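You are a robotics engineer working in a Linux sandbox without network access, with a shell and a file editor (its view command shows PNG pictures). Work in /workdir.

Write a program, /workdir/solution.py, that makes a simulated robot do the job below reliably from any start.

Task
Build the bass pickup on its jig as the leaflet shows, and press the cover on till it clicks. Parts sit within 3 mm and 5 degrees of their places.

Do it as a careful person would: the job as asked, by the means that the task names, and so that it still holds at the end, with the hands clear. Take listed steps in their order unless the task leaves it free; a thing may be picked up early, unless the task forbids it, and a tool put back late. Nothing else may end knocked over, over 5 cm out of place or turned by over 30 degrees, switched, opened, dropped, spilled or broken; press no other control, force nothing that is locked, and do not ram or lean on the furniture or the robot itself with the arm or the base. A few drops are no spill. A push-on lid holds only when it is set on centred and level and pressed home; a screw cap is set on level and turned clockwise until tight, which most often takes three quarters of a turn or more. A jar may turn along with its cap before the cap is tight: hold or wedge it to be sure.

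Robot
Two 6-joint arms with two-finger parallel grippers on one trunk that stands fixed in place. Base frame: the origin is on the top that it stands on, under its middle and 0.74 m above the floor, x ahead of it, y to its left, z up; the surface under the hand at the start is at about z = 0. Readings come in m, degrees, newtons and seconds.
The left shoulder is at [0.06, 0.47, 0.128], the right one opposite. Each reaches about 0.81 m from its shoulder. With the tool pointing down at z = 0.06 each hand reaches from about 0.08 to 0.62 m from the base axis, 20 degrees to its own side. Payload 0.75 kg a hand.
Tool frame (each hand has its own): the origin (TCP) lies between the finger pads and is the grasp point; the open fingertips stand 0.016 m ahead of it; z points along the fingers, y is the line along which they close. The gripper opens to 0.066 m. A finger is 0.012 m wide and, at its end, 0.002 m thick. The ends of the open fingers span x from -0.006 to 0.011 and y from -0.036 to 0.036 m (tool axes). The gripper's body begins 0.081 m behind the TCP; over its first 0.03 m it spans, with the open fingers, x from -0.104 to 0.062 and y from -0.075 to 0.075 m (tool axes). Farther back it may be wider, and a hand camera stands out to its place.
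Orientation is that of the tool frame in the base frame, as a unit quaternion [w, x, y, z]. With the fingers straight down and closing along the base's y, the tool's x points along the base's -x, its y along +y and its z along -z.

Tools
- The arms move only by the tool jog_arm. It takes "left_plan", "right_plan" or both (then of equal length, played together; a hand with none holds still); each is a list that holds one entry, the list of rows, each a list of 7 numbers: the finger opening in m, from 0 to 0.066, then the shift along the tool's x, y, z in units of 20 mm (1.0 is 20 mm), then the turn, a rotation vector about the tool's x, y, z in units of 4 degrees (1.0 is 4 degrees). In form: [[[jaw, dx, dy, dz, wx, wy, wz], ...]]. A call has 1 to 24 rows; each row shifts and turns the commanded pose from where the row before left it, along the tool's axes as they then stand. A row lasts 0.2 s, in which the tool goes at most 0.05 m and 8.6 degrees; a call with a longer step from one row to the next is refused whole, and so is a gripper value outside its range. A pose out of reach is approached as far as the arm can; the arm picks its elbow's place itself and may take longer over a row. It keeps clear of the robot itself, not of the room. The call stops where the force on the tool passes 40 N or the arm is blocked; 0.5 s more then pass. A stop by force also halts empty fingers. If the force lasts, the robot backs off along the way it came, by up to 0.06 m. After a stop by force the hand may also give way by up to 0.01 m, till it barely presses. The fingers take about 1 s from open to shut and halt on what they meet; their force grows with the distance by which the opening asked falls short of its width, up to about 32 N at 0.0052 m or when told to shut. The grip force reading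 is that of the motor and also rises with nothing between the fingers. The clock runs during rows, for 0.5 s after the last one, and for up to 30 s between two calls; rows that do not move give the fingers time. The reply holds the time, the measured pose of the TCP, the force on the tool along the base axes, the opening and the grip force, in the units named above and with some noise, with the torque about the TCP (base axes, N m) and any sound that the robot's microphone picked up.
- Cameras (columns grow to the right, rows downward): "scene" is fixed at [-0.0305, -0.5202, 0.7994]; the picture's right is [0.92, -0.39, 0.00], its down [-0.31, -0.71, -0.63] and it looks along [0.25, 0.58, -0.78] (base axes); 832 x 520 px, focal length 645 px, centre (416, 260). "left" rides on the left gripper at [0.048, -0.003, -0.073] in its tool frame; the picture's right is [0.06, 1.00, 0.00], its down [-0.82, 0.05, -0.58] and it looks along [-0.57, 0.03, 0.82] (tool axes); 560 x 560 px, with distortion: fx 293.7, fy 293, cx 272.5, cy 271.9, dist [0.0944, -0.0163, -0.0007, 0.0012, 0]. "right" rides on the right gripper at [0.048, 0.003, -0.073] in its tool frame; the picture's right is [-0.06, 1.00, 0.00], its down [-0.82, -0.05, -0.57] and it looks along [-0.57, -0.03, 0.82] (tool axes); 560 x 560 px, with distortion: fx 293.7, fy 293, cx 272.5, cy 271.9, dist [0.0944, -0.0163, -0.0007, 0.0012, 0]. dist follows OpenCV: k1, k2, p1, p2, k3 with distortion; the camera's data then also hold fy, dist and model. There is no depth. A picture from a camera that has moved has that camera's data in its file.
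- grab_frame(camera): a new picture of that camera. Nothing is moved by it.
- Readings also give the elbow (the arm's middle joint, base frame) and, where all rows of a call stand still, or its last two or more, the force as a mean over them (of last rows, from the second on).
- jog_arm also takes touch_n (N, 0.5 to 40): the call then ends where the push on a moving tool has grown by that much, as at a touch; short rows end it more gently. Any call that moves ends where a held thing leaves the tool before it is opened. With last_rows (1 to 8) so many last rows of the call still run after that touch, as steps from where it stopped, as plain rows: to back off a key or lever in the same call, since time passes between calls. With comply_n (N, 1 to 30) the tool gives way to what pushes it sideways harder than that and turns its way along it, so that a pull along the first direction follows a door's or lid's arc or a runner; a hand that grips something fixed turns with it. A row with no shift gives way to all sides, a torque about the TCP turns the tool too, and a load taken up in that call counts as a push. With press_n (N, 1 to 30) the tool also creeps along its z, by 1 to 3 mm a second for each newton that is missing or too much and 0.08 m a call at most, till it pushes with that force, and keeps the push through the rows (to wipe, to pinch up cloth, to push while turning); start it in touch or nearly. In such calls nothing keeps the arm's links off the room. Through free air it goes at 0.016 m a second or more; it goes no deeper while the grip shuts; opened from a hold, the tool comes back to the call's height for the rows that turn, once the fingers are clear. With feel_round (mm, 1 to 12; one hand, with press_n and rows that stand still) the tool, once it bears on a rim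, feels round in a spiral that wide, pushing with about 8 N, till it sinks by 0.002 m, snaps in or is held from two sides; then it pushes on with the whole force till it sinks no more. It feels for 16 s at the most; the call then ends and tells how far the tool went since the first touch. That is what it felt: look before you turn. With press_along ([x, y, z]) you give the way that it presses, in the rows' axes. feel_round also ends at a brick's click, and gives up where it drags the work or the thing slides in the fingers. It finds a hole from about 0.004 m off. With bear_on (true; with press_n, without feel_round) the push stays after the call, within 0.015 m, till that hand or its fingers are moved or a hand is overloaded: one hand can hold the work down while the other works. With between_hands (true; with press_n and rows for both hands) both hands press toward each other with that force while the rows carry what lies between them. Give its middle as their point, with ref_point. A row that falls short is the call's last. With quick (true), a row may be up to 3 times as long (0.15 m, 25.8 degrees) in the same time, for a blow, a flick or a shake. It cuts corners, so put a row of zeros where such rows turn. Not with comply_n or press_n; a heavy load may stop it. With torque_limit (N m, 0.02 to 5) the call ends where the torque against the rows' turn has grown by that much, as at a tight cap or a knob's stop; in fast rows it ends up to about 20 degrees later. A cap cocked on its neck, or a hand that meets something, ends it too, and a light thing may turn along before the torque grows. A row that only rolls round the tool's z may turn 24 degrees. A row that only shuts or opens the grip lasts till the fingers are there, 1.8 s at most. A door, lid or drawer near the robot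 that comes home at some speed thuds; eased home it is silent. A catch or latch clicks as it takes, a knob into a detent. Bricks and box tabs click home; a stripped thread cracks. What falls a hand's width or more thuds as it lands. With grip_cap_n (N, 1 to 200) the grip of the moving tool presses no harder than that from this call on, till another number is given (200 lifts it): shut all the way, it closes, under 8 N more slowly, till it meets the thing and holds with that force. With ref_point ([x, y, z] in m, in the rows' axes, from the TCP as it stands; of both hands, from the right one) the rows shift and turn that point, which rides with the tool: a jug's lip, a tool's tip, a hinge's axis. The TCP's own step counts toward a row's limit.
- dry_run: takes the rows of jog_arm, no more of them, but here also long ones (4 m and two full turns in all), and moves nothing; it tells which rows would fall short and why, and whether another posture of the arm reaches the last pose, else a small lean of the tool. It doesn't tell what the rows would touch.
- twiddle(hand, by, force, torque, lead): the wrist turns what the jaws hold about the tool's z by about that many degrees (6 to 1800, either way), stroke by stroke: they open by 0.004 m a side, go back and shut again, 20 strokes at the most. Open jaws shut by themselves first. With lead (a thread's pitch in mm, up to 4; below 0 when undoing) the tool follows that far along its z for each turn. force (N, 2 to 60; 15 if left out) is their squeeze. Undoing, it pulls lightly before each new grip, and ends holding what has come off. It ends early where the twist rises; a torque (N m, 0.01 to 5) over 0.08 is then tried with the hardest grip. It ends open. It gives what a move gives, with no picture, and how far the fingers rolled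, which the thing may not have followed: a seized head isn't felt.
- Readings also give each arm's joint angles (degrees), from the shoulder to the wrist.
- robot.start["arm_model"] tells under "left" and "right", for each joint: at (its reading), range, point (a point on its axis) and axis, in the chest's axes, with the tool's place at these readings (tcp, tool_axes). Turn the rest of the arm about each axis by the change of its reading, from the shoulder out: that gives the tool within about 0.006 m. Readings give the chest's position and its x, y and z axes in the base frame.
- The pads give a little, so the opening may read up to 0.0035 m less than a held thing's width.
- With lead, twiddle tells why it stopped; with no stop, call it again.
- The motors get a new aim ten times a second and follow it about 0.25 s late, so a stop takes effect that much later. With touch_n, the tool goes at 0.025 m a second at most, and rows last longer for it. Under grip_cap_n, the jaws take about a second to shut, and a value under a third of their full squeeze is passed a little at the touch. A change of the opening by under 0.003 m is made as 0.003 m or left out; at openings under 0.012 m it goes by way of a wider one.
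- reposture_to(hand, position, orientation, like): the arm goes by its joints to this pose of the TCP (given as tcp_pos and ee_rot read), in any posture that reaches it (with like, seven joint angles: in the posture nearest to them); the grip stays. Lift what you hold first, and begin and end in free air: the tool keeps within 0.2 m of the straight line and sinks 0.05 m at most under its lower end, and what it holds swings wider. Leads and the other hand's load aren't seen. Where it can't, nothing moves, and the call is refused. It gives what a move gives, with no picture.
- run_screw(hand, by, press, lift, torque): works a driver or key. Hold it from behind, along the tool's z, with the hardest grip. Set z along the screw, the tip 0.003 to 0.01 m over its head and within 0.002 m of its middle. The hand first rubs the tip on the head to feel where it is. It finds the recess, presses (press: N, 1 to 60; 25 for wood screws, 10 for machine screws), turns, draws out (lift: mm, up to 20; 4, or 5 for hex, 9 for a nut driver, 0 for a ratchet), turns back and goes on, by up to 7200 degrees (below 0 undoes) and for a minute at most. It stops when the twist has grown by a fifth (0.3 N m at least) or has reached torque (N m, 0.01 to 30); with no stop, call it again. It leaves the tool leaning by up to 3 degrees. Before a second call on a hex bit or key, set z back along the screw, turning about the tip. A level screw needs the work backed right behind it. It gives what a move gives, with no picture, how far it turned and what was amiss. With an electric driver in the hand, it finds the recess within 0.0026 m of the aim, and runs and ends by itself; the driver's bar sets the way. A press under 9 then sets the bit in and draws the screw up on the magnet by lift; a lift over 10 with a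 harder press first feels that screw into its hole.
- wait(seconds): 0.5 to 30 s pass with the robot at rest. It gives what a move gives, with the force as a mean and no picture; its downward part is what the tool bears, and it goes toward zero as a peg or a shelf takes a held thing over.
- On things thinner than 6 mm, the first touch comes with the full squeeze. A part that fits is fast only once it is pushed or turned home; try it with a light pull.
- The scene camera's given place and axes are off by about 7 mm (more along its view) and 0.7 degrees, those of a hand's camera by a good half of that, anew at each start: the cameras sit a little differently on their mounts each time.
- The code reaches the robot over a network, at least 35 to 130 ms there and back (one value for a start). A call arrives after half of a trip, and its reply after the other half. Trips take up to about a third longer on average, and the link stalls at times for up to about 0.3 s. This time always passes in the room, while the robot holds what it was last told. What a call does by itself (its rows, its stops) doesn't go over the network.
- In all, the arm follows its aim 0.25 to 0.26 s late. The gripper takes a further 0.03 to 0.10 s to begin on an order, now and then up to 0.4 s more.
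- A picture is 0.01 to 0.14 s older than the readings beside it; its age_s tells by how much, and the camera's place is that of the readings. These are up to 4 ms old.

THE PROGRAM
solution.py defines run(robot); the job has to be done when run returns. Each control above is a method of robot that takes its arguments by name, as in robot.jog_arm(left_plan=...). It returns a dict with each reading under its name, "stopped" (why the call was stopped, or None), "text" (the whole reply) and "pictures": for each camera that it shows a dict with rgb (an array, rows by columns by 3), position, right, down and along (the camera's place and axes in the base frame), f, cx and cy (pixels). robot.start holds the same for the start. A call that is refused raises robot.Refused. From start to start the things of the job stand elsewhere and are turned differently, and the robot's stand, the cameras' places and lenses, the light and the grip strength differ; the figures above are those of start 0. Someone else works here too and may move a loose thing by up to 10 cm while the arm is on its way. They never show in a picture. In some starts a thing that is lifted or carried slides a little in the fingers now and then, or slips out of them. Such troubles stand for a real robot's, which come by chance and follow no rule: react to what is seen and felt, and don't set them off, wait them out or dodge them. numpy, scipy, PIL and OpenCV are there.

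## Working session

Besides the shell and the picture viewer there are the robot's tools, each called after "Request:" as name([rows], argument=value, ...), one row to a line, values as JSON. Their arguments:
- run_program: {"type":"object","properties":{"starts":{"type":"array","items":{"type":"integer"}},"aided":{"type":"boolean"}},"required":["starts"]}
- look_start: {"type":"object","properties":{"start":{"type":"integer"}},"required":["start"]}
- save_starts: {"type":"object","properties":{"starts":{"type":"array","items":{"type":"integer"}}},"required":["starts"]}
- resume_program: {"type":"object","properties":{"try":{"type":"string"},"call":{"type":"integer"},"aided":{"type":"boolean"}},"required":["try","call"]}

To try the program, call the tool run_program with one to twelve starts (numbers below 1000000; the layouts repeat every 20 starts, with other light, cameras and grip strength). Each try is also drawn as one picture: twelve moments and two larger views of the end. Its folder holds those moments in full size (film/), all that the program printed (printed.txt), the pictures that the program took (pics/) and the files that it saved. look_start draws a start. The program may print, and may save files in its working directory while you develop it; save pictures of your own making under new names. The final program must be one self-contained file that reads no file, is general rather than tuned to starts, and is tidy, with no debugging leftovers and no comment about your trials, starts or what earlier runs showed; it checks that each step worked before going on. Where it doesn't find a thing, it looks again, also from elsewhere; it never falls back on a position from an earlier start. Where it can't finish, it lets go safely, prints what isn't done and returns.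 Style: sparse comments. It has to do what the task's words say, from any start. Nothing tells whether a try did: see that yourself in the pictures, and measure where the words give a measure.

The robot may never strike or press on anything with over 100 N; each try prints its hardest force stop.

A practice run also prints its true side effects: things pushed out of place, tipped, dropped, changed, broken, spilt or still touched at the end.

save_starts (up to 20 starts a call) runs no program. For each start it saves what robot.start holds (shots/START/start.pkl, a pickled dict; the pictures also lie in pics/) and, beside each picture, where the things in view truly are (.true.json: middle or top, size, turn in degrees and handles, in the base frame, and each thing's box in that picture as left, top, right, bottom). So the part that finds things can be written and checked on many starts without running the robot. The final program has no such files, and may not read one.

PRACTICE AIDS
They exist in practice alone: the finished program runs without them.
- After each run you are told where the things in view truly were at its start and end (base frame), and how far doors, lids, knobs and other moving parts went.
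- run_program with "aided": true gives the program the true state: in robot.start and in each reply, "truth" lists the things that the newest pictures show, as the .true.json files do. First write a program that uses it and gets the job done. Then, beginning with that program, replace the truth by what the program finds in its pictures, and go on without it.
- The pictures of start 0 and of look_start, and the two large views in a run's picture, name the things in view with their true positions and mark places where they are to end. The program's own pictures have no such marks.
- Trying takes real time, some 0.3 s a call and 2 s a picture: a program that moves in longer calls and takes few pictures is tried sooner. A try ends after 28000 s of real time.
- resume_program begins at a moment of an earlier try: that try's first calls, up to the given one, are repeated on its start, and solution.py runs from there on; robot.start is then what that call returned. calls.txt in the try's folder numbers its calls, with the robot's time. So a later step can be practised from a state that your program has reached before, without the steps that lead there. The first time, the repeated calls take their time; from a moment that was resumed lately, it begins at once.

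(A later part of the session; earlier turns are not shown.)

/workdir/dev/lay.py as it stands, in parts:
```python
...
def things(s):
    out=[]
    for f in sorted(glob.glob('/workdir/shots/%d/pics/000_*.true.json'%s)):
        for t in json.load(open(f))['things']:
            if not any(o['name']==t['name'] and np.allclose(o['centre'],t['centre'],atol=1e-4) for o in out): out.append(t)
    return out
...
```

```bash
cd /workdir/dev; python - <<'E'
from lay import *
for s in (5,65):
    T=things(s)
    print(s,[(t['name'][:12],np.round(np.array(t['centre'])*1000).astype(int).tolist()) for t in T if t['name'].startswith(('pickup','pole','bar','bass'))])
for s in range(20):
    T=things(s); j=[t for t in T if 'jig' in t['name']][0]['centre']
    print(s,[(t['name'][7:11],np.round((np.array(t['centre'])-[j[0],j[1],0])*1000).astype(int).tolist(),round(t['yaw']),round(t['tilt'])) for t in T if t['name'] in('pickup coil','pickup cover')])
E
cat s_shapes.py
```

```text
5 [('pickup basep', [156, 160, 27]), ('bar magnet', [231, 160, 23]), ('pickup coil', [304, 170, 19]), ('pickup coil', [317, 59, 19]), ('pole piece', [178, -142, 23]), ('pole piece', [124, -224, 23]), ('pole piece', [100, -250, 10]), ('pole piece', [154, -288, 23]), ('pole piece', [127, 4, 23]), ('pole piece', [98, -205, 10]), ('pole piece', [170, 53, 23]), ('pole piece', [276, -331, 10]), ('pickup cover', [169, -344, 18]), ('bass pickup ', [456, -60, 133])]
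65 [('pickup basep', [156, 160, 27]), ('bar magnet', [231, 160, 23]), ('pickup coil', [304, 170, 19]), ('pickup coil', [317, 59, 19]), ('pole piece', [178, -142, 23]), ('pole piece', [124, -224, 23]), ('pole piece', [100, -250, 10]), ('pole piece', [154, -288, 23]), ('pole piece', [127, 4, 23]), ('pole piece', [98, -205, 10]), ('pole piece', [170, 53, 23]), ('pole piece', [276, -331, 10]), ('pickup cover', [169, -344, 18]), ('bass pickup ', [456, -60, 133]), ('pickup jig', [201, -45, 26]), ('pickup work ', [226, -45, 11])]
0 [('coil', [125, -63, 19], 179, 0), ('coil', [127, 67, 19], 77, 0), ('cove', [94, -238, 23], -2, 0)]
1 [('coil', [127, -74, 19], 56, 0), ('coil', [67, 110, 19], -163, 0), ('cove', [113, -206, 23], -36, 0)]
2 [('coil', [110, 203, 19], -55, 0), ('coil', [121, -27, 19], -120, 0), ('cove', [103, -201, 23], 117, 0)]
3 [('coil', [88, 131, 19], 127, 0), ('coil', [125, 6, 19], -63, 0), ('cove', [77, -233, 23], 179, 0)]
4 [('coil', [232, 263, 6], -146, 0), ('coil', [162, 87, 11], 92, 90), ('cove', [89, -253, 23], -34, 0)]
from s_fit import *
# ---- the things of the job, in mm: each has its length along y and its foot at z = 0

BOARD_TOP, JIG_TOP, REST_TOP = 13.0, 31.0, 21.0
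FLOOR, LEDGE, PIN_TOP = 1.9, 6.65, 12.9
ROWS, HOLES = (11.53, -11.53), (-28.5, -9.5, 9.5, 28.5)
RACK_HOLES = np.array([(x, -189.25 + 36.03 * k) for x in (-46.86, -2.74) for k in (-1.5, -0.5, 0.5, 1.5)])
LEAFLET_PLACE = pose((183, 0, 4.5), rot("y", 29))
RESTS = {"baseplate": (-44.9, 205.4, REST_TOP), "magnet": (30.6, 205.4, REST_TOP)}


def stripe_shape():
    s = Shape(3.0)
    s.rect((-37.4, 0, 31.75), 4.58, 70.25, side=0, tint=RED)
    return s


def board_shape():
    s = stripe_shape()
    s.rect((0, 0, JIG_TOP - 0.25), 44.48, 74.58)
    s.solid((-44.5, -74.5, BOARD_TOP), (44.5, 74.5, JIG_TOP - 0.25))
    s.step = 5.0
    s.rect((25.35, 0, BOARD_TOP - 0.4), 115, 280, tint=WARM)
    s.rect((25.35, 0, BOARD_TOP), 110.35, 275.5, side=0, tint=COOL)
    s.solid((-89.6, -280, 0), (140.3, 280, BOARD_TOP - 0.4))
    s.step = 4.0
    s.rect((-24.8, -189.25, 20.55), 38.12, 71.3, 5.5)
    s.solid((-62, -259, BOARD_TOP), (12, -120, 20.55))
    for x, y in RACK_HOLES:
        s.ring((x, y, 20.55), 5.12, 10, tint=DARK)
    return s


def pins_shape():
    s = Shape()
    for y in (-51.1, 51.1):
        s.ring((0, y, JIG_TOP + 7.0), 1.83, 10)
        s.rods.append((np.array([0, y, JIG_TOP + 0.5]), 1.83, 5.5, 5))
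    return s


def plate_shape():
    s = Shape(1.5)
    s.solid((-22.5, -43.3, 0), (22.5, 43.3, FLOOR))
    s.solid((-6, -55, 0), (6, 55, FLOOR))
    for i in (-1, 1):
        s.rect((0, i * 39.35, LEDGE), 22.48, 4.0)
        s.solid((-22.5, i * 39.35 - 4, 0), (22.5, i * 39.35 + 4, LEDGE))
        s.solid((i * 21.55 - 0.9, -36, 0), (i * 21.55 + 0.9, 36, LEDGE))
        for x, z, face in ((22.48, 6.9, UP), (20.6, 6.9, UP), (22.48, 0, (i, 0, 0))):
            s.line((i * x, -35.3, z), (i * x, 35.3, z), face, face, count=24)
        s.ring((0, i * 51.15, FLOOR), 2.28, 12)
        s.line((-1.6, i * 56.1, FLOOR), (1.6, i * 56.1, FLOOR), UP, UP, count=4)
        for j in (-1, 1):
            s.line((j * 6, i * 43.4, FLOOR), (j * 6, i * 51.7, FLOOR), UP, UP, count=6)
            s.arc((j * 1.6, i * 51.7, FLOOR), 4.4, np.degrees(np.arctan2(i, j)) - 45, 90, 1, 0, ANY, count=4)
            s.rods.append((np.array([j * ROWS[0], i * 38.07, LEDGE + 0.5]), 1.2, 4.8, 4))
            s.ring((j * ROWS[0], i * 38.07, PIN_TOP - 0.6), 1.2, 8)
    return s


def magnet_shape():
    s = Shape(1.5)
    s.rect((0, 0, 4.75), 5.47, 34.05)
    s.solid((-5.4, -34, 0), (5.4, 34, 4.75))
    return s


def coil_shape(faces):
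    s = Shape(1.5)
    s.solid((-10, -36, 0), (10, 36, 12.3))
    s.solid((-6, -41, 0), (6, 41, 12.3))
    for cap in faces:
        z = 6.15 + 6.15 * cap
        s.rect((0, 0, z), 10.92, 42.05, 7.6, cap)
        for y in HOLES:
            s.ring((0, y, z), 4.98, 20, cap, tint=-cap * np.array(LIGHT))
        for y in (-38.03, 38.03):
            s.ring((0, y, z), 1.52, 10, cap, tint=-cap * np.array(LIGHT))
    return s


def pole_shape(aloft):
    """A pole's sides mirror what it stands on, so they show well only aloft."""
    s = Shape(convex=True)
    s.solid((-4.2, -4.2, 0), (4.2, 4.2, 20))
    for cap in (-1, 1):
        s.ring((0, 0, 10 + 10 * cap), 3.9, 20, cap)
        s.ring((0, 0, 10 + 9.15 * cap), 4.75, 24, cap, 1 if aloft else 0)
    if aloft:
        s.rods.append((np.array([0, 0, 1.0]), 4.75, 18.0, 14))
    return s


class LyingPole(Shape):
    """A pole with its y up. What shows of it is the band that mirrors the room above."""

    def seen_from(self, eye):
        band, middle = Shape(1.2), 90 - np.degrees(np.arctan2(eye[0], eye[1])) / 2
        for side, ends in ((-1, (18.5, 1.5)), (1, (1.5, 18.5))):
            out = rot("z", middle - 43 * side)[:, 0]
            band.line(*(4.75 * out + UP * z for z in ends[::-1]), out, out, LIGHT)
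            band.arc(UP * (10 + 9.6 * side), 4.4, middle - 40, 80, side, 1, ANY, count=8)
        return band.data


def cover_shape():
    s = Shape(2.0)
    s.rect((0, 0, 19.2), 25.5, 46.5, 4.5)
    s.rect((0, 0, 0), 25.5, 46.5, 4.5, cap=-1, tint=DARK)
    s.solid((-24.5, -45.5, 0), (24.5, 45.5, 19.2))
    for x in ROWS:
        for y in HOLES:
            s.ring((x, y, 19.2), 5.6, 16)
    return s


def leaflet_shape():
    """The leaflet's front face, with z up its slope."""
    s = Shape(6.0)
    corners = [(0, 210, 200), (0, 210, 0), (0, -210, 0), (0, -210, 200)]
    for a, b in zip(corners, corners[1:]):
        s.line(a, b, (-1, 0, 0), (-1, 0, 0), LIGHT)
    s.solid((1, -212, 0), (3, 212, 285))
    return s


STRIPE, BOARD, JIG_PINS, PLATE, MAGNET = stripe_shape(), board_shape(), pins_shape(), plate_shape(), magnet_shape()
COIL, WHOLE_COIL, POLE, WHOLE_POLE = coil_shape([1]), coil_shape([1, -1]), pole_shape(False), pole_shape(True)
COVER, LEAFLET, LYING_POLE = cover_shape(), leaflet_shape(), LyingPole()
LYING_POLE.boxes = POLE.boxes

# ---- the fingers, in the tool frame

TIP = np.array([3.8, 0.0, 16.0])
FINGER = np.array([(8.72, 0, 16), (-1.13, 0, 16), (-28.7, 7.7, -60), (-28.7, 60, -60), (19.9, 26.5, -40), (8.72, 2, 16)])
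KNUCKLE = np.array([(25, 8, -41), (25, 70, -41), (-28.7, 90, -60), (-28.7, 9, -60)])


def finger(points, side, opening):
    return (points + [0, opening / 2 - 0.07, 0]) * [1, side, 1]


def fingers_shape(opening):
    s = Shape()
    for side in (-1, 1):
        P = finger(FINGER, side, opening)
        for i, j, begin, end, count in ((0, 1, 0.15, 0.85, 10), (1, 2, 0.03, 0.85, 25), (4, 5, 0.27, 0.96, 20)):
            a, b = (P[i] + (P[j] - P[i]) * t for t in (begin, end)[::side])
            s.line(a, b, -UP, -UP, DARK, count=count)
    return sTraceback (most recent call last):
  File "<stdin>", line 6, in <module>
IndexError: list index out of range
```

```bash
cd /workdir/dev; ./lg 23_62 60 330 "  look\|settle\|  see" | cut -c1-135
```

```text
  73.3   grip baseplate 44.20 [-0.4  -0.38  0.26]
  73.3   held baseplate 0.79 0.79 325 [-0.07 -0.03  0.09  0.21 -0.32 -0.3 ]
  78.2   held baseplate 0.75 0.75 321 [ 0.16  0.03  0.01  0.13 -0.11  0.13]
  79.6   held baseplate 0.76 0.76 324 [ 0.07  0.05  0.11 -0.06 -0.11  0.04]
  82.6   lower [-0.31 -0.28  7.62 -0.11  0.09 -0.11] [0. 0.] [-0.1, -2.0, 0.6]
  83.6   lower [ 0.09 -0.47  3.7  -0.11  0.09 -0.11] [0. 0.] [0.7, -1.0, 1.7]
  84.6   lower [-0.13 -0.8   0.17  0.06  0.1  -0.11] [0. 0.] [-1.1, 1.2, 2.7]
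  84.6   held baseplate 0.76 0.76 324 [ 0.07  0.06  0.15  0.03 -0.28  0.09]
  84.6   before release True [ 0.11 -0.41  0.19 -0.16  0.15 -0.23]
  89.4   inspect baseplate 0.78 351 [ 0.13 -0.49 -0.27 -0.45  0.48 -0.16] [0.78 0.83 0.84]
  89.4 PLAN 1 magnet [ 30.29 205.96  24.1 ] left 0.19 to [ 0.   0.  32.9] hold [ -0.   0. -90.]
  99.3   grip magnet 9.90 [-0.33 -0.12 -0.11]
  99.3   held magnet 0.80 0.80 70 [-0.06  0.01 -0.15 -0.19  0.59  0.11]
 105.0   held magnet 0.97 0.97 70 [-0.11 -0.02  0.37  0.12 -0.46 -0.07]
 106.2   held magnet 0.96 0.96 69 [-0.15 -0.02  0.48  0.24 -0.66 -0.02]
 106.2   bearer 0.81 208 [ 0.15 -0.39  0.1  -0.08  0.01 -0.18]
 108.5   lower [ 1.25  0.03  3.24 -0.19 -0.31 -0.06] [0. 0.] [-0.3, 1.9, 2.1]
 109.2   lower [ 1.12  0.06  3.12 -0.11 -0.23  0.11] [0. 0.] [-0.5, 2.0, 5.2]
 110.2   lower [ 1.15  0.08  3.06 -0.36 -0.31  0.11] [-1.2  -0.06] [2.3, -3.7, 9.5]
 111.0   lower [ 1.14 -0.02  3.06 -0.36 -0.31  0.27] [-2.4  -0.14] [1.8, -1.6, 6.8]
 111.8   lower [ 1.14  0.08  3.06 -0.36 -0.31  0.27] [-3.6  -0.12] [4.4, -3.9, 9.0]
 112.5   lower [ 1.03 -0.04  3.06 -0.44 -0.23  0.27] [-4.79 -0.2 ] [3.4, -2.6, 6.7]
 114.1   held magnet 0.93 0.93 70 [-0.19  0.01  0.83  0.24 -0.73 -0.08]
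 114.1   before release False [ 0.82 -0.09  2.6  -0.44 -0.24  0.39]
 116.6   held magnet 0.97 0.97 70 [-0.12 -0.    0.54  0.14 -0.31 -0.1 ]
 116.6   bearer 0.73 220 [ 0.07  0.5  -0.04 -0.03 -0.02 -0.01]
 120.3   lower [-1.16  1.49  3.84  0.03 -0.02 -0.13] [0. 0.] [-1.3, 2.4, 0.5]
 121.2   lower [-0.41 -0.16  3.8  -0.46 -0.18 -0.13] [0. 0.] [-1.2, 0.0, 1.3]
 122.2   lower [ 1.94  0.94  2.77 -0.21 -0.27 -0.13] [1.12 0.43] [-2.6, 3.6, -0.1]
 123.2   lower [ 2.    1.01  2.74  0.03 -0.18  0.19] [1.12 0.43] [-2.8, 7.1, 1.6]
 124.4   lower [ 1.84  0.31  2.78 -0.3  -0.34  0.19] [ 0.05 -0.11] [-0.2, 2.2, 5.6]
 125.4   lower [ 1.41  0.01  2.97 -0.29 -0.18  0.03] [-1.14 -0.31] [0.3, 2.7, 2.5]
 126.3   lower [ 1.34 -0.18  2.98 -0.22 -0.41  0.19] [-2.34 -0.31] [1.7, -1.8, 5.2]
 127.9   held magnet 0.94 0.94 70 [-0.15  0.01  0.76  0.15 -0.47 -0.14]
 127.9   before release False [ 1.05  0.07  2.67 -0.27 -0.27  0.28]
 130.4   held magnet 0.97 0.97 70 [-0.09 -0.    0.51  0.1  -0.16 -0.15]
 130.4   bearer 0.73 222 [ 0.13  0.39 -0.03 -0.04 -0.01  0.06]
 135.4   lower [-0.23  0.38  3.03 -0.16 -0.22  0.09] [0. 0.] [0.4, -0.3, 4.8]
 136.4   lower [-0.22  0.08  3.02 -0.16 -0.22 -0.07] [0. 0.] [-2.8, 3.6, 4.9]
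 137.2   lower [-0.05 -0.31  2.91 -0.16 -0.07 -0.23] [ 1.12 -0.43] [-4.1, 6.6, 2.8]
 138.4   lower [ 0.28 -0.53  2.82 -0.24 -0.15 -0.23] [1.3  0.76] [-0.8, -0.8, 6.4]
 139.6   lower [ 0.53  0.02  2.86 -0.4  -0.31 -0.23] [0.74 1.82] [1.9, -5.0, 2.4]
 140.9   lower [ 0.56  0.16  3.09 -0.57 -0.46 -0.07] [-0.45  1.79] [2.7, -4.7, 6.7]
 142.5   held magnet 0.93 0.93 69 [-0.14  0.    0.87  0.09 -0.28 -0.1 ]
 142.5   before release False [ 0.9   0.24  2.54 -0.77 -0.42  0.14]
 145.0   held magnet 0.96 0.96 69 [-0.01 -0.    0.47  0.02  0.42 -0.13]
 145.0   bearer 0.75 214 [ 0.2   0.26 -0.06 -0.    0.    0.16]
 147.5   lower [ 0.62 -0.3   4.95 -0.27 -0.23  0.13] [0. 0.] [0.6, -2.1, 3.5]
 148.2   lower [ 0.41 -0.83  4.15 -0.43 -0.08 -0.19] [0. 0.] [0.6, -0.3, 5.3]
 149.2   lower [ 0.41 -0.66  2.77 -0.51 -0.15  0.14] [-0.53  1.08] [2.1, -5.1, 4.4]
 150.2   lower [ 0.34 -0.48  2.29 -0.59 -0.24 -0.02] [-0.53  1.08] [1.9, -6.1, 7.6]
 150.9   lower [ 0.26 -0.21  2.31 -0.67 -0.32 -0.02] [-1.21  2.06] [2.3, -4.1, 5.3]
 151.9   lower [ 0.15  1.63  1.46 -0.19 -0.32 -0.11] [-2.14  2.82] [3.3, -7.5, 2.0]
 152.7   lower [ 0.18  1.66  1.4  -0.43 -0.4  -0.11] [-2.14  2.82] [3.4, -7.8, 3.4]
 154.1   held magnet 0.86 0.86 70 [-0.17 -0.04 -0.11 -0.03 -1.06 -0.22]
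 154.1   before release True [ 0.14  1.51  2.16 -1.98 -0.42  0.09]
 156.6   held magnet 0.96 0.96 70 [-0.22 -0.    0.07  0.06 -1.28 -0.1 ]
 156.6   bearer 0.75 210 [ 0.04  0.4  -0.02 -0.04  0.01 -0.02]
 160.2   lower [-0.17 -0.07  3.54 -0.04  0.01  0.03] [0. 0.] [0.2, -1.5, 1.3]
 161.2   lower [-0.17 -0.26  0.63 -0.04  0.01  0.03] [0. 0.] [0.3, -0.1, 3.1]
 161.2   held magnet 0.88 0.88 71 [-0.27 -0.09 -0.73  0.11 -2.1  -0.19]
 161.2   before release True [-0.14 -0.28  1.46 -0.9   0.02  0.08]
 173.5   inspect magnet 0.65 208 [ 0.01 -0.18 -0.09  0.11  1.16 -0.13] [0.65 0.52]
 173.5 PLAN 2 coil [110.55 203.21  19.5 ] left 0.06 to [-11.53   0.    37.65] hold [ -0.   0. -90.]
 183.1   grip coil 20.50 [-0.66  0.72 -1.03]
 183.1   held coil 0.96 0.96 202 [-0.48 -0.02  0.09  0.19 -0.09  0.  ]
 189.3   held coil 0.87 0.87 202 [ 0.02  0.03 -0.04 -0.01  0.1   0.02]
 190.4   held coil 0.92 0.92 201 [-0.03  0.02  0.04 -0.03 -0.07 -0.01]
 190.4   bearer 0.78 134 [0.13 0.39 0.01 0.   0.   0.02]
 194.0   lower [ 0.04  0.64  3.09 -0.27 -0.23  0.29] [0. 0.] [0.3, 0.9, 2.1]
 195.0   lower [-0.13  0.35  0.63 -0.02  0.   -0.03] [0. 0.] [-2.5, 6.1, -0.4]
 195.0   held coil 0.94 0.94 202 [ 0.01 -0.02  0.01  0.2   0.03 -0.03]
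 195.0   before release True [-0.37  0.33  0.43  0.06  0.15 -0.05]
 200.1   inspect coil 0.95 232 [-0.08  0.74  0.25 -0.27 -0.57 -0.02] [0.95 0.95 0.95]
 200.1 PLAN 3 coil [121.72 -27.06  19.18] right 1.45 to [11.53  0.   37.65] hold [ -0.   0. -90.]
 216.4   grip coil 20.50 [0.48 0.22 0.87]
 216.4   held coil 0.97 0.97 203 [-0.1   0.01 -0.08 -0.36 -0.13  0.18]
 221.1   held coil 0.93 0.93 203 [ 0.    0.1   0.04 -0.4  -0.01  0.04]
 222.2   held coil 0.94 0.94 203 [-0.03  0.05 -0.04 -0.11 -0.26 -0.  ]
 222.2   bearer 0.77 59 [ 0.5   0.75 -0.02 -0.01  0.   -0.58]
 228.3   lower [ 0.43  0.43  5.78  0.06 -0.07 -0.25] [0. 0.] [2.5, 2.6, 7.2]
 229.1   lower [ 0.33  0.6   5.27  0.22 -0.07 -0.25] [0. 0.] [1.7, 2.4, 5.3]
 230.0   lower [ 0.68  0.27  4.27  0.14 -0.15 -0.09] [-0.57 -1.06] [2.1, 4.3, 3.5]
 231.0   held coil 0.92 0.92 204 [-0.42  0.1  -0.4  -0.29 -2.86  0.05]
 231.0   before release True [ 0.47  0.61  4.72  2.7   0.06 -0.2 ]
 235.6   inspect coil 0.95 232 [ 0.97  1.    3.67  4.25  1.22 -0.85] [0.95 0.95 0.95]
 243.5   inspect coil 0.95 464 [ 1.13  0.73  3.56  4.47  0.61 -0.85] [0.95 0.95 0.95]
 254.8   press [ 0.   -0.6   0.62  0.03  0.02  0.04] [-0.5, -0.7, 6.0]
 259.9   inspect coil 0.96 232 [ 1.18  0.91  3.5   4.48  0.43 -0.93] [0.96 0.95 0.95]
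 267.8   inspect coil 0.94 464 [ 1.21  0.57  3.52  4.5   0.42 -0.9 ] [0.94 0.94 0.94]
 267.8 PLAN 3 coil [12.78  0.09 47.3 ] left 1.83 to [11.53  0.   37.65] hold [ 5.5   5.5  89.88]
 285.7   grip coil 20.50 [-1.2   1.62  0.26]
 285.7   held coil 0.84 0.84 203 [-0.41  0.29  0.79 -2.   -2.01 -0.7 ]
 290.2   grip coil 0.00 [1.53 0.42 1.58]
 290.2 TROUBLE the coil is not where it should be
 304.9   inspect coil 0.86 696 [-0.95  0.2   0.32 -0.29  2.57  0.19] [0.86 0.86 0.86]
 304.9 STOCK [('cover', [104, -201, 23], '', 0.84), ('pole', [-140, -148, 10], '', 0.83), ('pole', [94, -291, 5], 'lying', 0.82), ('pol
 304.9 PLAN 4 pole [-124.04  124.32    9.96] left 0.78 to [ 11.53 -28.5   32.9 ] hold [  -8.24    6.33 -104.76]
 321.0   grip pole 8.00 [-0.82 -1.14  0.21]
 321.0   held pole 0.65 0.65 82 [-0.45  0.43 -0.12 -0.87 -0.18  0.06]
 327.3   held pole 0.62 0.62 82 [ 0.31 -0.06  0.05  0.16  0.84 -0.01]
 328.6   held pole 0.59 0.59 82 [ 0.31  0.01  0.28  0.01  0.99 -0.  ]
 328.6   bearer 0.94 147 [-0.37  0.04  0.05 -0.01  0.01  0.08]
```

```bash
cd /workdir/dev; ./lg 23_69 s 150 | grep -v STOCK | cut -c1-130; ./lg 23_69 50 110 | cut -c1-120
```

```text
  48.0 PLAN 0 baseplate [-44.8  205.08  24.29] left 6.19 to [ 0.  0. 31.] hold [-28.19  15.84 -89.84]
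  89.2 TROUBLE the baseplate can't be set down as it is held
 106.1 PLAN 0 baseplate [-47.13 204.    24.41] left 7.40 to [ 0.  0. 31.] hold [-28.19  15.84 -89.84]
 126.5 TROUBLE the baseplate can't be set down as it is held
 139.8 PLAN 0 baseplate [-48.2  204.38  24.64] left 8.22 to [ 0.  0. 31.] hold [-28.19  15.84 -89.84]
 173.6 PLAN 1 magnet [ 30.33 204.86  23.8 ] right 1.99 to [ 0.   0.  32.9] hold [16.48 16.48 88.9 ]
 211.5   before release False [ 0.18  0.04  3.75  0.12 -0.22  0.1 ]
 229.4 PLAN 2 coil [131.79  -2.94  19.21] right 1.23 to [-11.53   0.    37.65] hold [10.99 10.99 89.51]
 251.5 PLAN 3 coil [ 60.27 116.57  19.9 ] right 1.70 to [11.53  0.   37.65] hold [ -0.   0. -90.]
 294.0   before release False [-0.22 -1.45  6.41  0.13 -0.09  0.07]
 310.2 PLAN 4 pole [ -32.04 -106.2    22.95] right 0.77 to [ 11.53 -28.5   32.9 ] hold [  8.24   6.33 104.76]
 334.1 PLAN 5 pole [  32.27 -210.32   23.06] right 0.29 to [11.53 -9.5  32.9 ] hold [ 0.  0. 30.]
 364.4 PLAN 6 pole [  -8.82 -279.06   22.98] right 0.45 to [11.53  9.5  32.9 ] hold [ 0.  0. 60.]
 396.6 PLAN 7 pole [ -68.39 -131.18   23.22] right 1.60 to [11.53 28.5  32.9 ] hold [ 18.82  10.87 118.84]
 421.4 PLAN 8 pole [-105.95 -199.6     9.88] right 1.90 to [-11.53 -28.5   32.9 ] hold [ 25.84   3.4  163.12]
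 451.6 PLAN 9 pole [-136.19 -192.14    9.97] right 2.93 to [-11.53  -9.5   32.9 ] hold [ 38.6    5.08 160.77]
 482.4 PLAN 10 pole [-146.18 -150.23    9.98] right 4.17 to [-11.53   9.5   32.9 ] hold [ 46.66  12.5  143.59]
 510.4 PLAN 11 pole [ -99.73 -129.03    4.84] right 4.01 to [ 35.   -90.    17.75] hold [-49.78 -49.78  79.66]
 541.4 PLAN 11 pole [  33.01 -101.34   17.57] right 0.04 to [  80.   -111.34   17.75] hold [-69.28 -69.28  69.28]
 569.3 PLAN 11 pole [  73.99 -120.57   17.8 ] right 6.40 to [  35. -100.   33.] hold [-94.83 -94.83  48.32]
 578.0 PLAN 11 pole [  76.13 -121.39   17.68] right 6.40 to [  35. -100.   33.] hold [-94.83 -94.83  48.32]
 606.9 TROUBLE the pole can't be set down as it is held
 624.7 PLAN 11 pole [  70.28 -118.31   17.42] right 7.40 to [  35. -100.   33.] hold [-94.83 -94.83  48.32]
 649.9 TROUBLE the pole can't be set down as it is held
 666.6 PLAN 11 pole [  70.94 -118.46   17.19] left 7.71 to [ 75. -80.  33.] hold [-94.83 -94.83  48.32]
 704.2 TROUBLE the pole can't be set down as it is held
 725.8 PLAN 11 pole [  73.95 -119.9    17.18] left 7.51 to [ 75. -40.  33.] hold [-100.18  100.18  -42.52]
 739.9 TROUBLE the pole is not where it should be
 761.3 PLAN 11 pole [  71.59 -118.66   18.1 ] left 7.80 to [ 75. -40.  13.] hold [-35.95 -35.95  84.69]
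 788.1 TROUBLE the pole is not where it should be
 797.0 REAL 1634 {'reposture_to': 2, 'jog_arm': 1261, 'grab_frame': 201} cpu 140
  72.7   see baseplate 0.77 291 [-0.47 -1.8  -0.1  -0.1   0.    0.01]
  75.2   see baseplate 0.74 332 [ 0.2  -0.1   0.22  0.1   0.02  0.11]
  78.6   grip baseplate 44.40 [-0.55  0.69 -0.69]
  78.6   held baseplate 0.56 0.56 310 [ 0.62 -0.78  0.03 -0.59  0.19  1.32]
  83.3   grip baseplate 44.40 [ 0.08 -0.22 -0.2 ]
  83.3   held baseplate 0.52 0.52 315 [-1.5  -0.37  1.11  0.14 -1.57  0.83]
  89.2   held baseplate 0.68 0.68 316 [-0.03  0.61 -0.95  0.84  1.14  0.76]
  89.2 TROUBLE the baseplate can't be set down as it is held
  89.2   held baseplate 0.67 0.67 316 [-0.07  0.57 -0.86  0.7   1.08  0.73]
  96.6   held baseplate 0.68 0.68 315 [-0.04  0.43 -0.89  0.44  1.08  0.76]
  98.2   held baseplate 0.73 0.73 313 [ 0.09  0.54 -1.15  0.75  1.25  0.76]
 100.7   lower [-1.06 -0.28  0.09 -0.06 -0.17 -0.36] [0. 0.] [0.2, 1.9, 6.9]
 100.7   held baseplate 0.67 0.67 315 [-0.02  0.45 -0.9   0.53  1.04  0.85]
 100.7   before release True [-0.94 -0.35  0.02 -0.33 -0.41 -0.31]
 106.1 PLAN 0 baseplate [-47.13 204.    24.41] left 7.40 to [ 0.  0. 31.] hold [-28.19  15.84 -89.84]
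 110.0   see baseplate 0.77 291 [ 0.08  0.82  0.09  0.25  0.17 -0.31]
```

```bash
cd /workdir/dev; cat t8.py; cat ed.py; sed -n 1,30p t5.py; cat build.py
```

```text
from t1 import *
from lay import things
from s_job import *
KIND={'pickup cover':'cover','pickup baseplate':'baseplate','pickup coil':'coil','bar magnet':'magnet','pole piece':'pole'}
def fakejob(s):
    r=R(); r.start=pickle.load(open('/workdir/shots/%d/start.pkl'%s,'rb')); job=Job(r)
    T=things(s); p=[t for t in T if t['name']=='pickup baseplate'][0]; j=np.array(p['centre'])*1000-[-45,205,0]; j[2]=0
    for a in job.arms: a.cal=Calibration(a.chain,-j)
    job.trunk=-j[:2]
    for t in T:
        if 'centre' not in t: continue
        c=np.array(t['centre'])*1000-j
        if 'leaf' in t['name']: job.leaflet=nudge(LEAFLET_PLACE,np.r_[c[0]-286,c[1],0,0,0,np.radians(t['yaw']+90)])
        if t['name'] not in KIND: continue
        k=KIND[t['name']]; h=Part.SIZES[k][2]; Rm=rot('z',t['yaw']+90)
        if k in RESTS: P=Part(k,pose(RESTS[k]))
        elif t['tilt']>80 and k=='pole':
            Rm=rot('z',90 if abs(c[1])<282 else 0)@rot('x',90); P=Part(k,pose(np.r_[c[:2],4.75],Rm)@pose(-UP*h)); P.lay(P.T)
        elif t['tilt']>80: P=Part(k,pose(np.r_[c[:2],10.9],Rm@rot('y',90))@pose(-UP*h))
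        else:
            if t['tilt']>3: Rm=(rot('x',t['tilt']) if c[1]<-262 else rot('y',t['tilt'] if c[0]>0 else -t['tilt']))@Rm
            else: c[2]=h+(13 if c[2]-h>6 else 0)
            P=Part(k,pose(c,Rm)@pose(-UP*h))
        job.parts.append(P)
    return job,j
if __name__=='__main__':
  for s in map(int,sys.argv[1:]):
    job,j=fakejob(s); print('==',s,j[:2],len(job.parts))
    for n in range(25):
        seat=next((x for x in SEATS if not job.occupant(x)),None)
        if seat is None: break
        t=time.time()
        try: part,plan,goals=job.choose(seat)
        except Trouble as e: print('   FAIL',e,[p.centre for p in job.loose() if p.kind==seat.kind],'%.1fs'%(time.time()-t)); break
        T=part.T@inv(plan.hold); key=np.array(next(k for c,G,k in grasps(part) if np.allclose(G,T,atol=1e-4)))
        c,g,stop=landing(plan.arm,job.room(part),part,plan.hold,goals)
        line='  %-5s %s%-12s %s cost %.1f key %s open %.0f -> %s stop %.1f %.1fs'%(part.kind[:5],' ' if part.upright else '_',np.round(part.centre[:2]).astype(int),plan.arm.side[0],plan.cost,key,plan.opening,np.round(g[:3,3]).astype(int),stop,time.time()-t)
        if plan.cost>2.2 or g[2,3]<30 or time.time()-t>2: print(line)
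        part.lay(g); part.staged=True
        if part.kind=='coil' and not part.upright: part.T=pose(np.r_[part.centre[:2],13],part.stance()[0][:3,:3])
        for a in job.arms: a.parked=a is not plan.arm
def sub(f,a,b):
    s=open(f).read(); assert s.count(a)==1,(f,s.count(a),a); open(f,'w').write(s.replace(a,b))
def cut(f,a,b,new):
    s=open(f).read(); i=s.index(a); j=s.index(b,i+1) if b else len(s); open(f,'w').write(s[:i]+new+s[j:])
from t3 import *
NAME={'cover':'pickup cover','baseplate':'pickup baseplate','coil':'pickup coil','magnet':'bar magnet','pole':'pole piece'}
def standins(j):
    return [(pose(-j),np.array(a,float),np.array(b,float)) for a,b in (((-55,-55,0),(55,55,70)),((-80,365,0),(165,575,40)),((-80,-575,0),(165,-365,40)))]
if __name__=='__main__':
  for r in (sys.argv[1:] or RUNS):
    V,T,j=load(r); L=find_leaflet(V)
    if r=='15_27': V=V[6:]
    masks=[unmasked(v,[(L,*LEAFLET.boxes[0])]+standins(j)) for v in V]; print(r)
    for kind,R,mid,top,outl,step,yaws in LIES:
        t=time.time(); c=[]
        for g in ((0,13) if kind not in('baseplate','magnet') else (21,)):
            ch=Chart(V,masks,(-210,-400),(280,330),g+top,step)
            ok=cv2.dilate((ground(ch.P)==g).astype(np.uint8),np.ones((5,5)))>0 if g!=21 else 1
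            c+=ch.peaks(outl,yaws,ok,0.12,9 if kind=='pole' else 25)
        c.sort(key=lambda x:-x[0]); tr=[x for x in T if x['name']==NAME[kind] and (x['tilt']>45)==(R[2,2]<.5)]
        hit=[max([x[0] for x in c if np.linalg.norm(x[1][:2]-u['c'][:2])<7] or [0]) for u in tr]
        false=[x for x in c if all(np.linalg.norm(x[1][:2]-u['c'][:2])>=7 for u in tr)][:3]
        print('  %-9s %d'%(kind,R[2,2]<.5),np.sort(hit),'false',' '.join('%.2f(%d,%d)'%(x[0],x[1][0],x[1][1]) for x in false),'%.1fs'%(time.time()-t))
import sys,re
final='--final' in sys.argv
files=[a for a in sys.argv[1:] if not a.startswith('--')]
head=[];body=[]
for f in ['s_geo.py']+([] if final else ['dbg.py'])+['s_fit.py','s_shapes.py','s_kin.py','s_cal.py','s_arm.py']+files:
    part=[]
    for l in open('/workdir/dev/'+f).read().split('\n'):
        if re.match(r'from (s_\w+|dbg) import',l): continue
        if final and l.rstrip().endswith('#DBG'): continue
        part.append(l)
    body.append('\n'.join(part).strip('\n'))
open('/workdir/solution.py','w').write('\n\n\n'.join(body)+'\n')
```

```bash
cd /workdir/dev; cat t13.py; python t13.py 23_62 MAGNET 170 175 1
```

```text
from rv import *
d=loaddb(sys.argv[1]); ims=[]; lab=[]
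want=sys.argv[2]; lo,hi=map(float,sys.argv[3:5]); over=int(sys.argv[5]) if sys.argv[5:] else 0
for i,n in enumerate(d['views']):
    if not lo<n['t']<hi: continue
    for k,T in n['items']:
        if k==want:
            v=view(d,i); c=v.project(apply(T,(0,0,14))); S=4
            if k=='WHOLE_POLE': v.free[:]=255
            im=draw(v,[(getattr(SH,k),T)] if over else [],S); x,y=(int(a*S) for a in c); im=cv2.copyMakeBorder(im,200,200,200,200,0)
            ims.append(im[y+200-150:y+200+150,x+200-120:x+200+120]); lab.append(i)
sheet(ims[:32],'a.png',8,labels=lab[:32])
```

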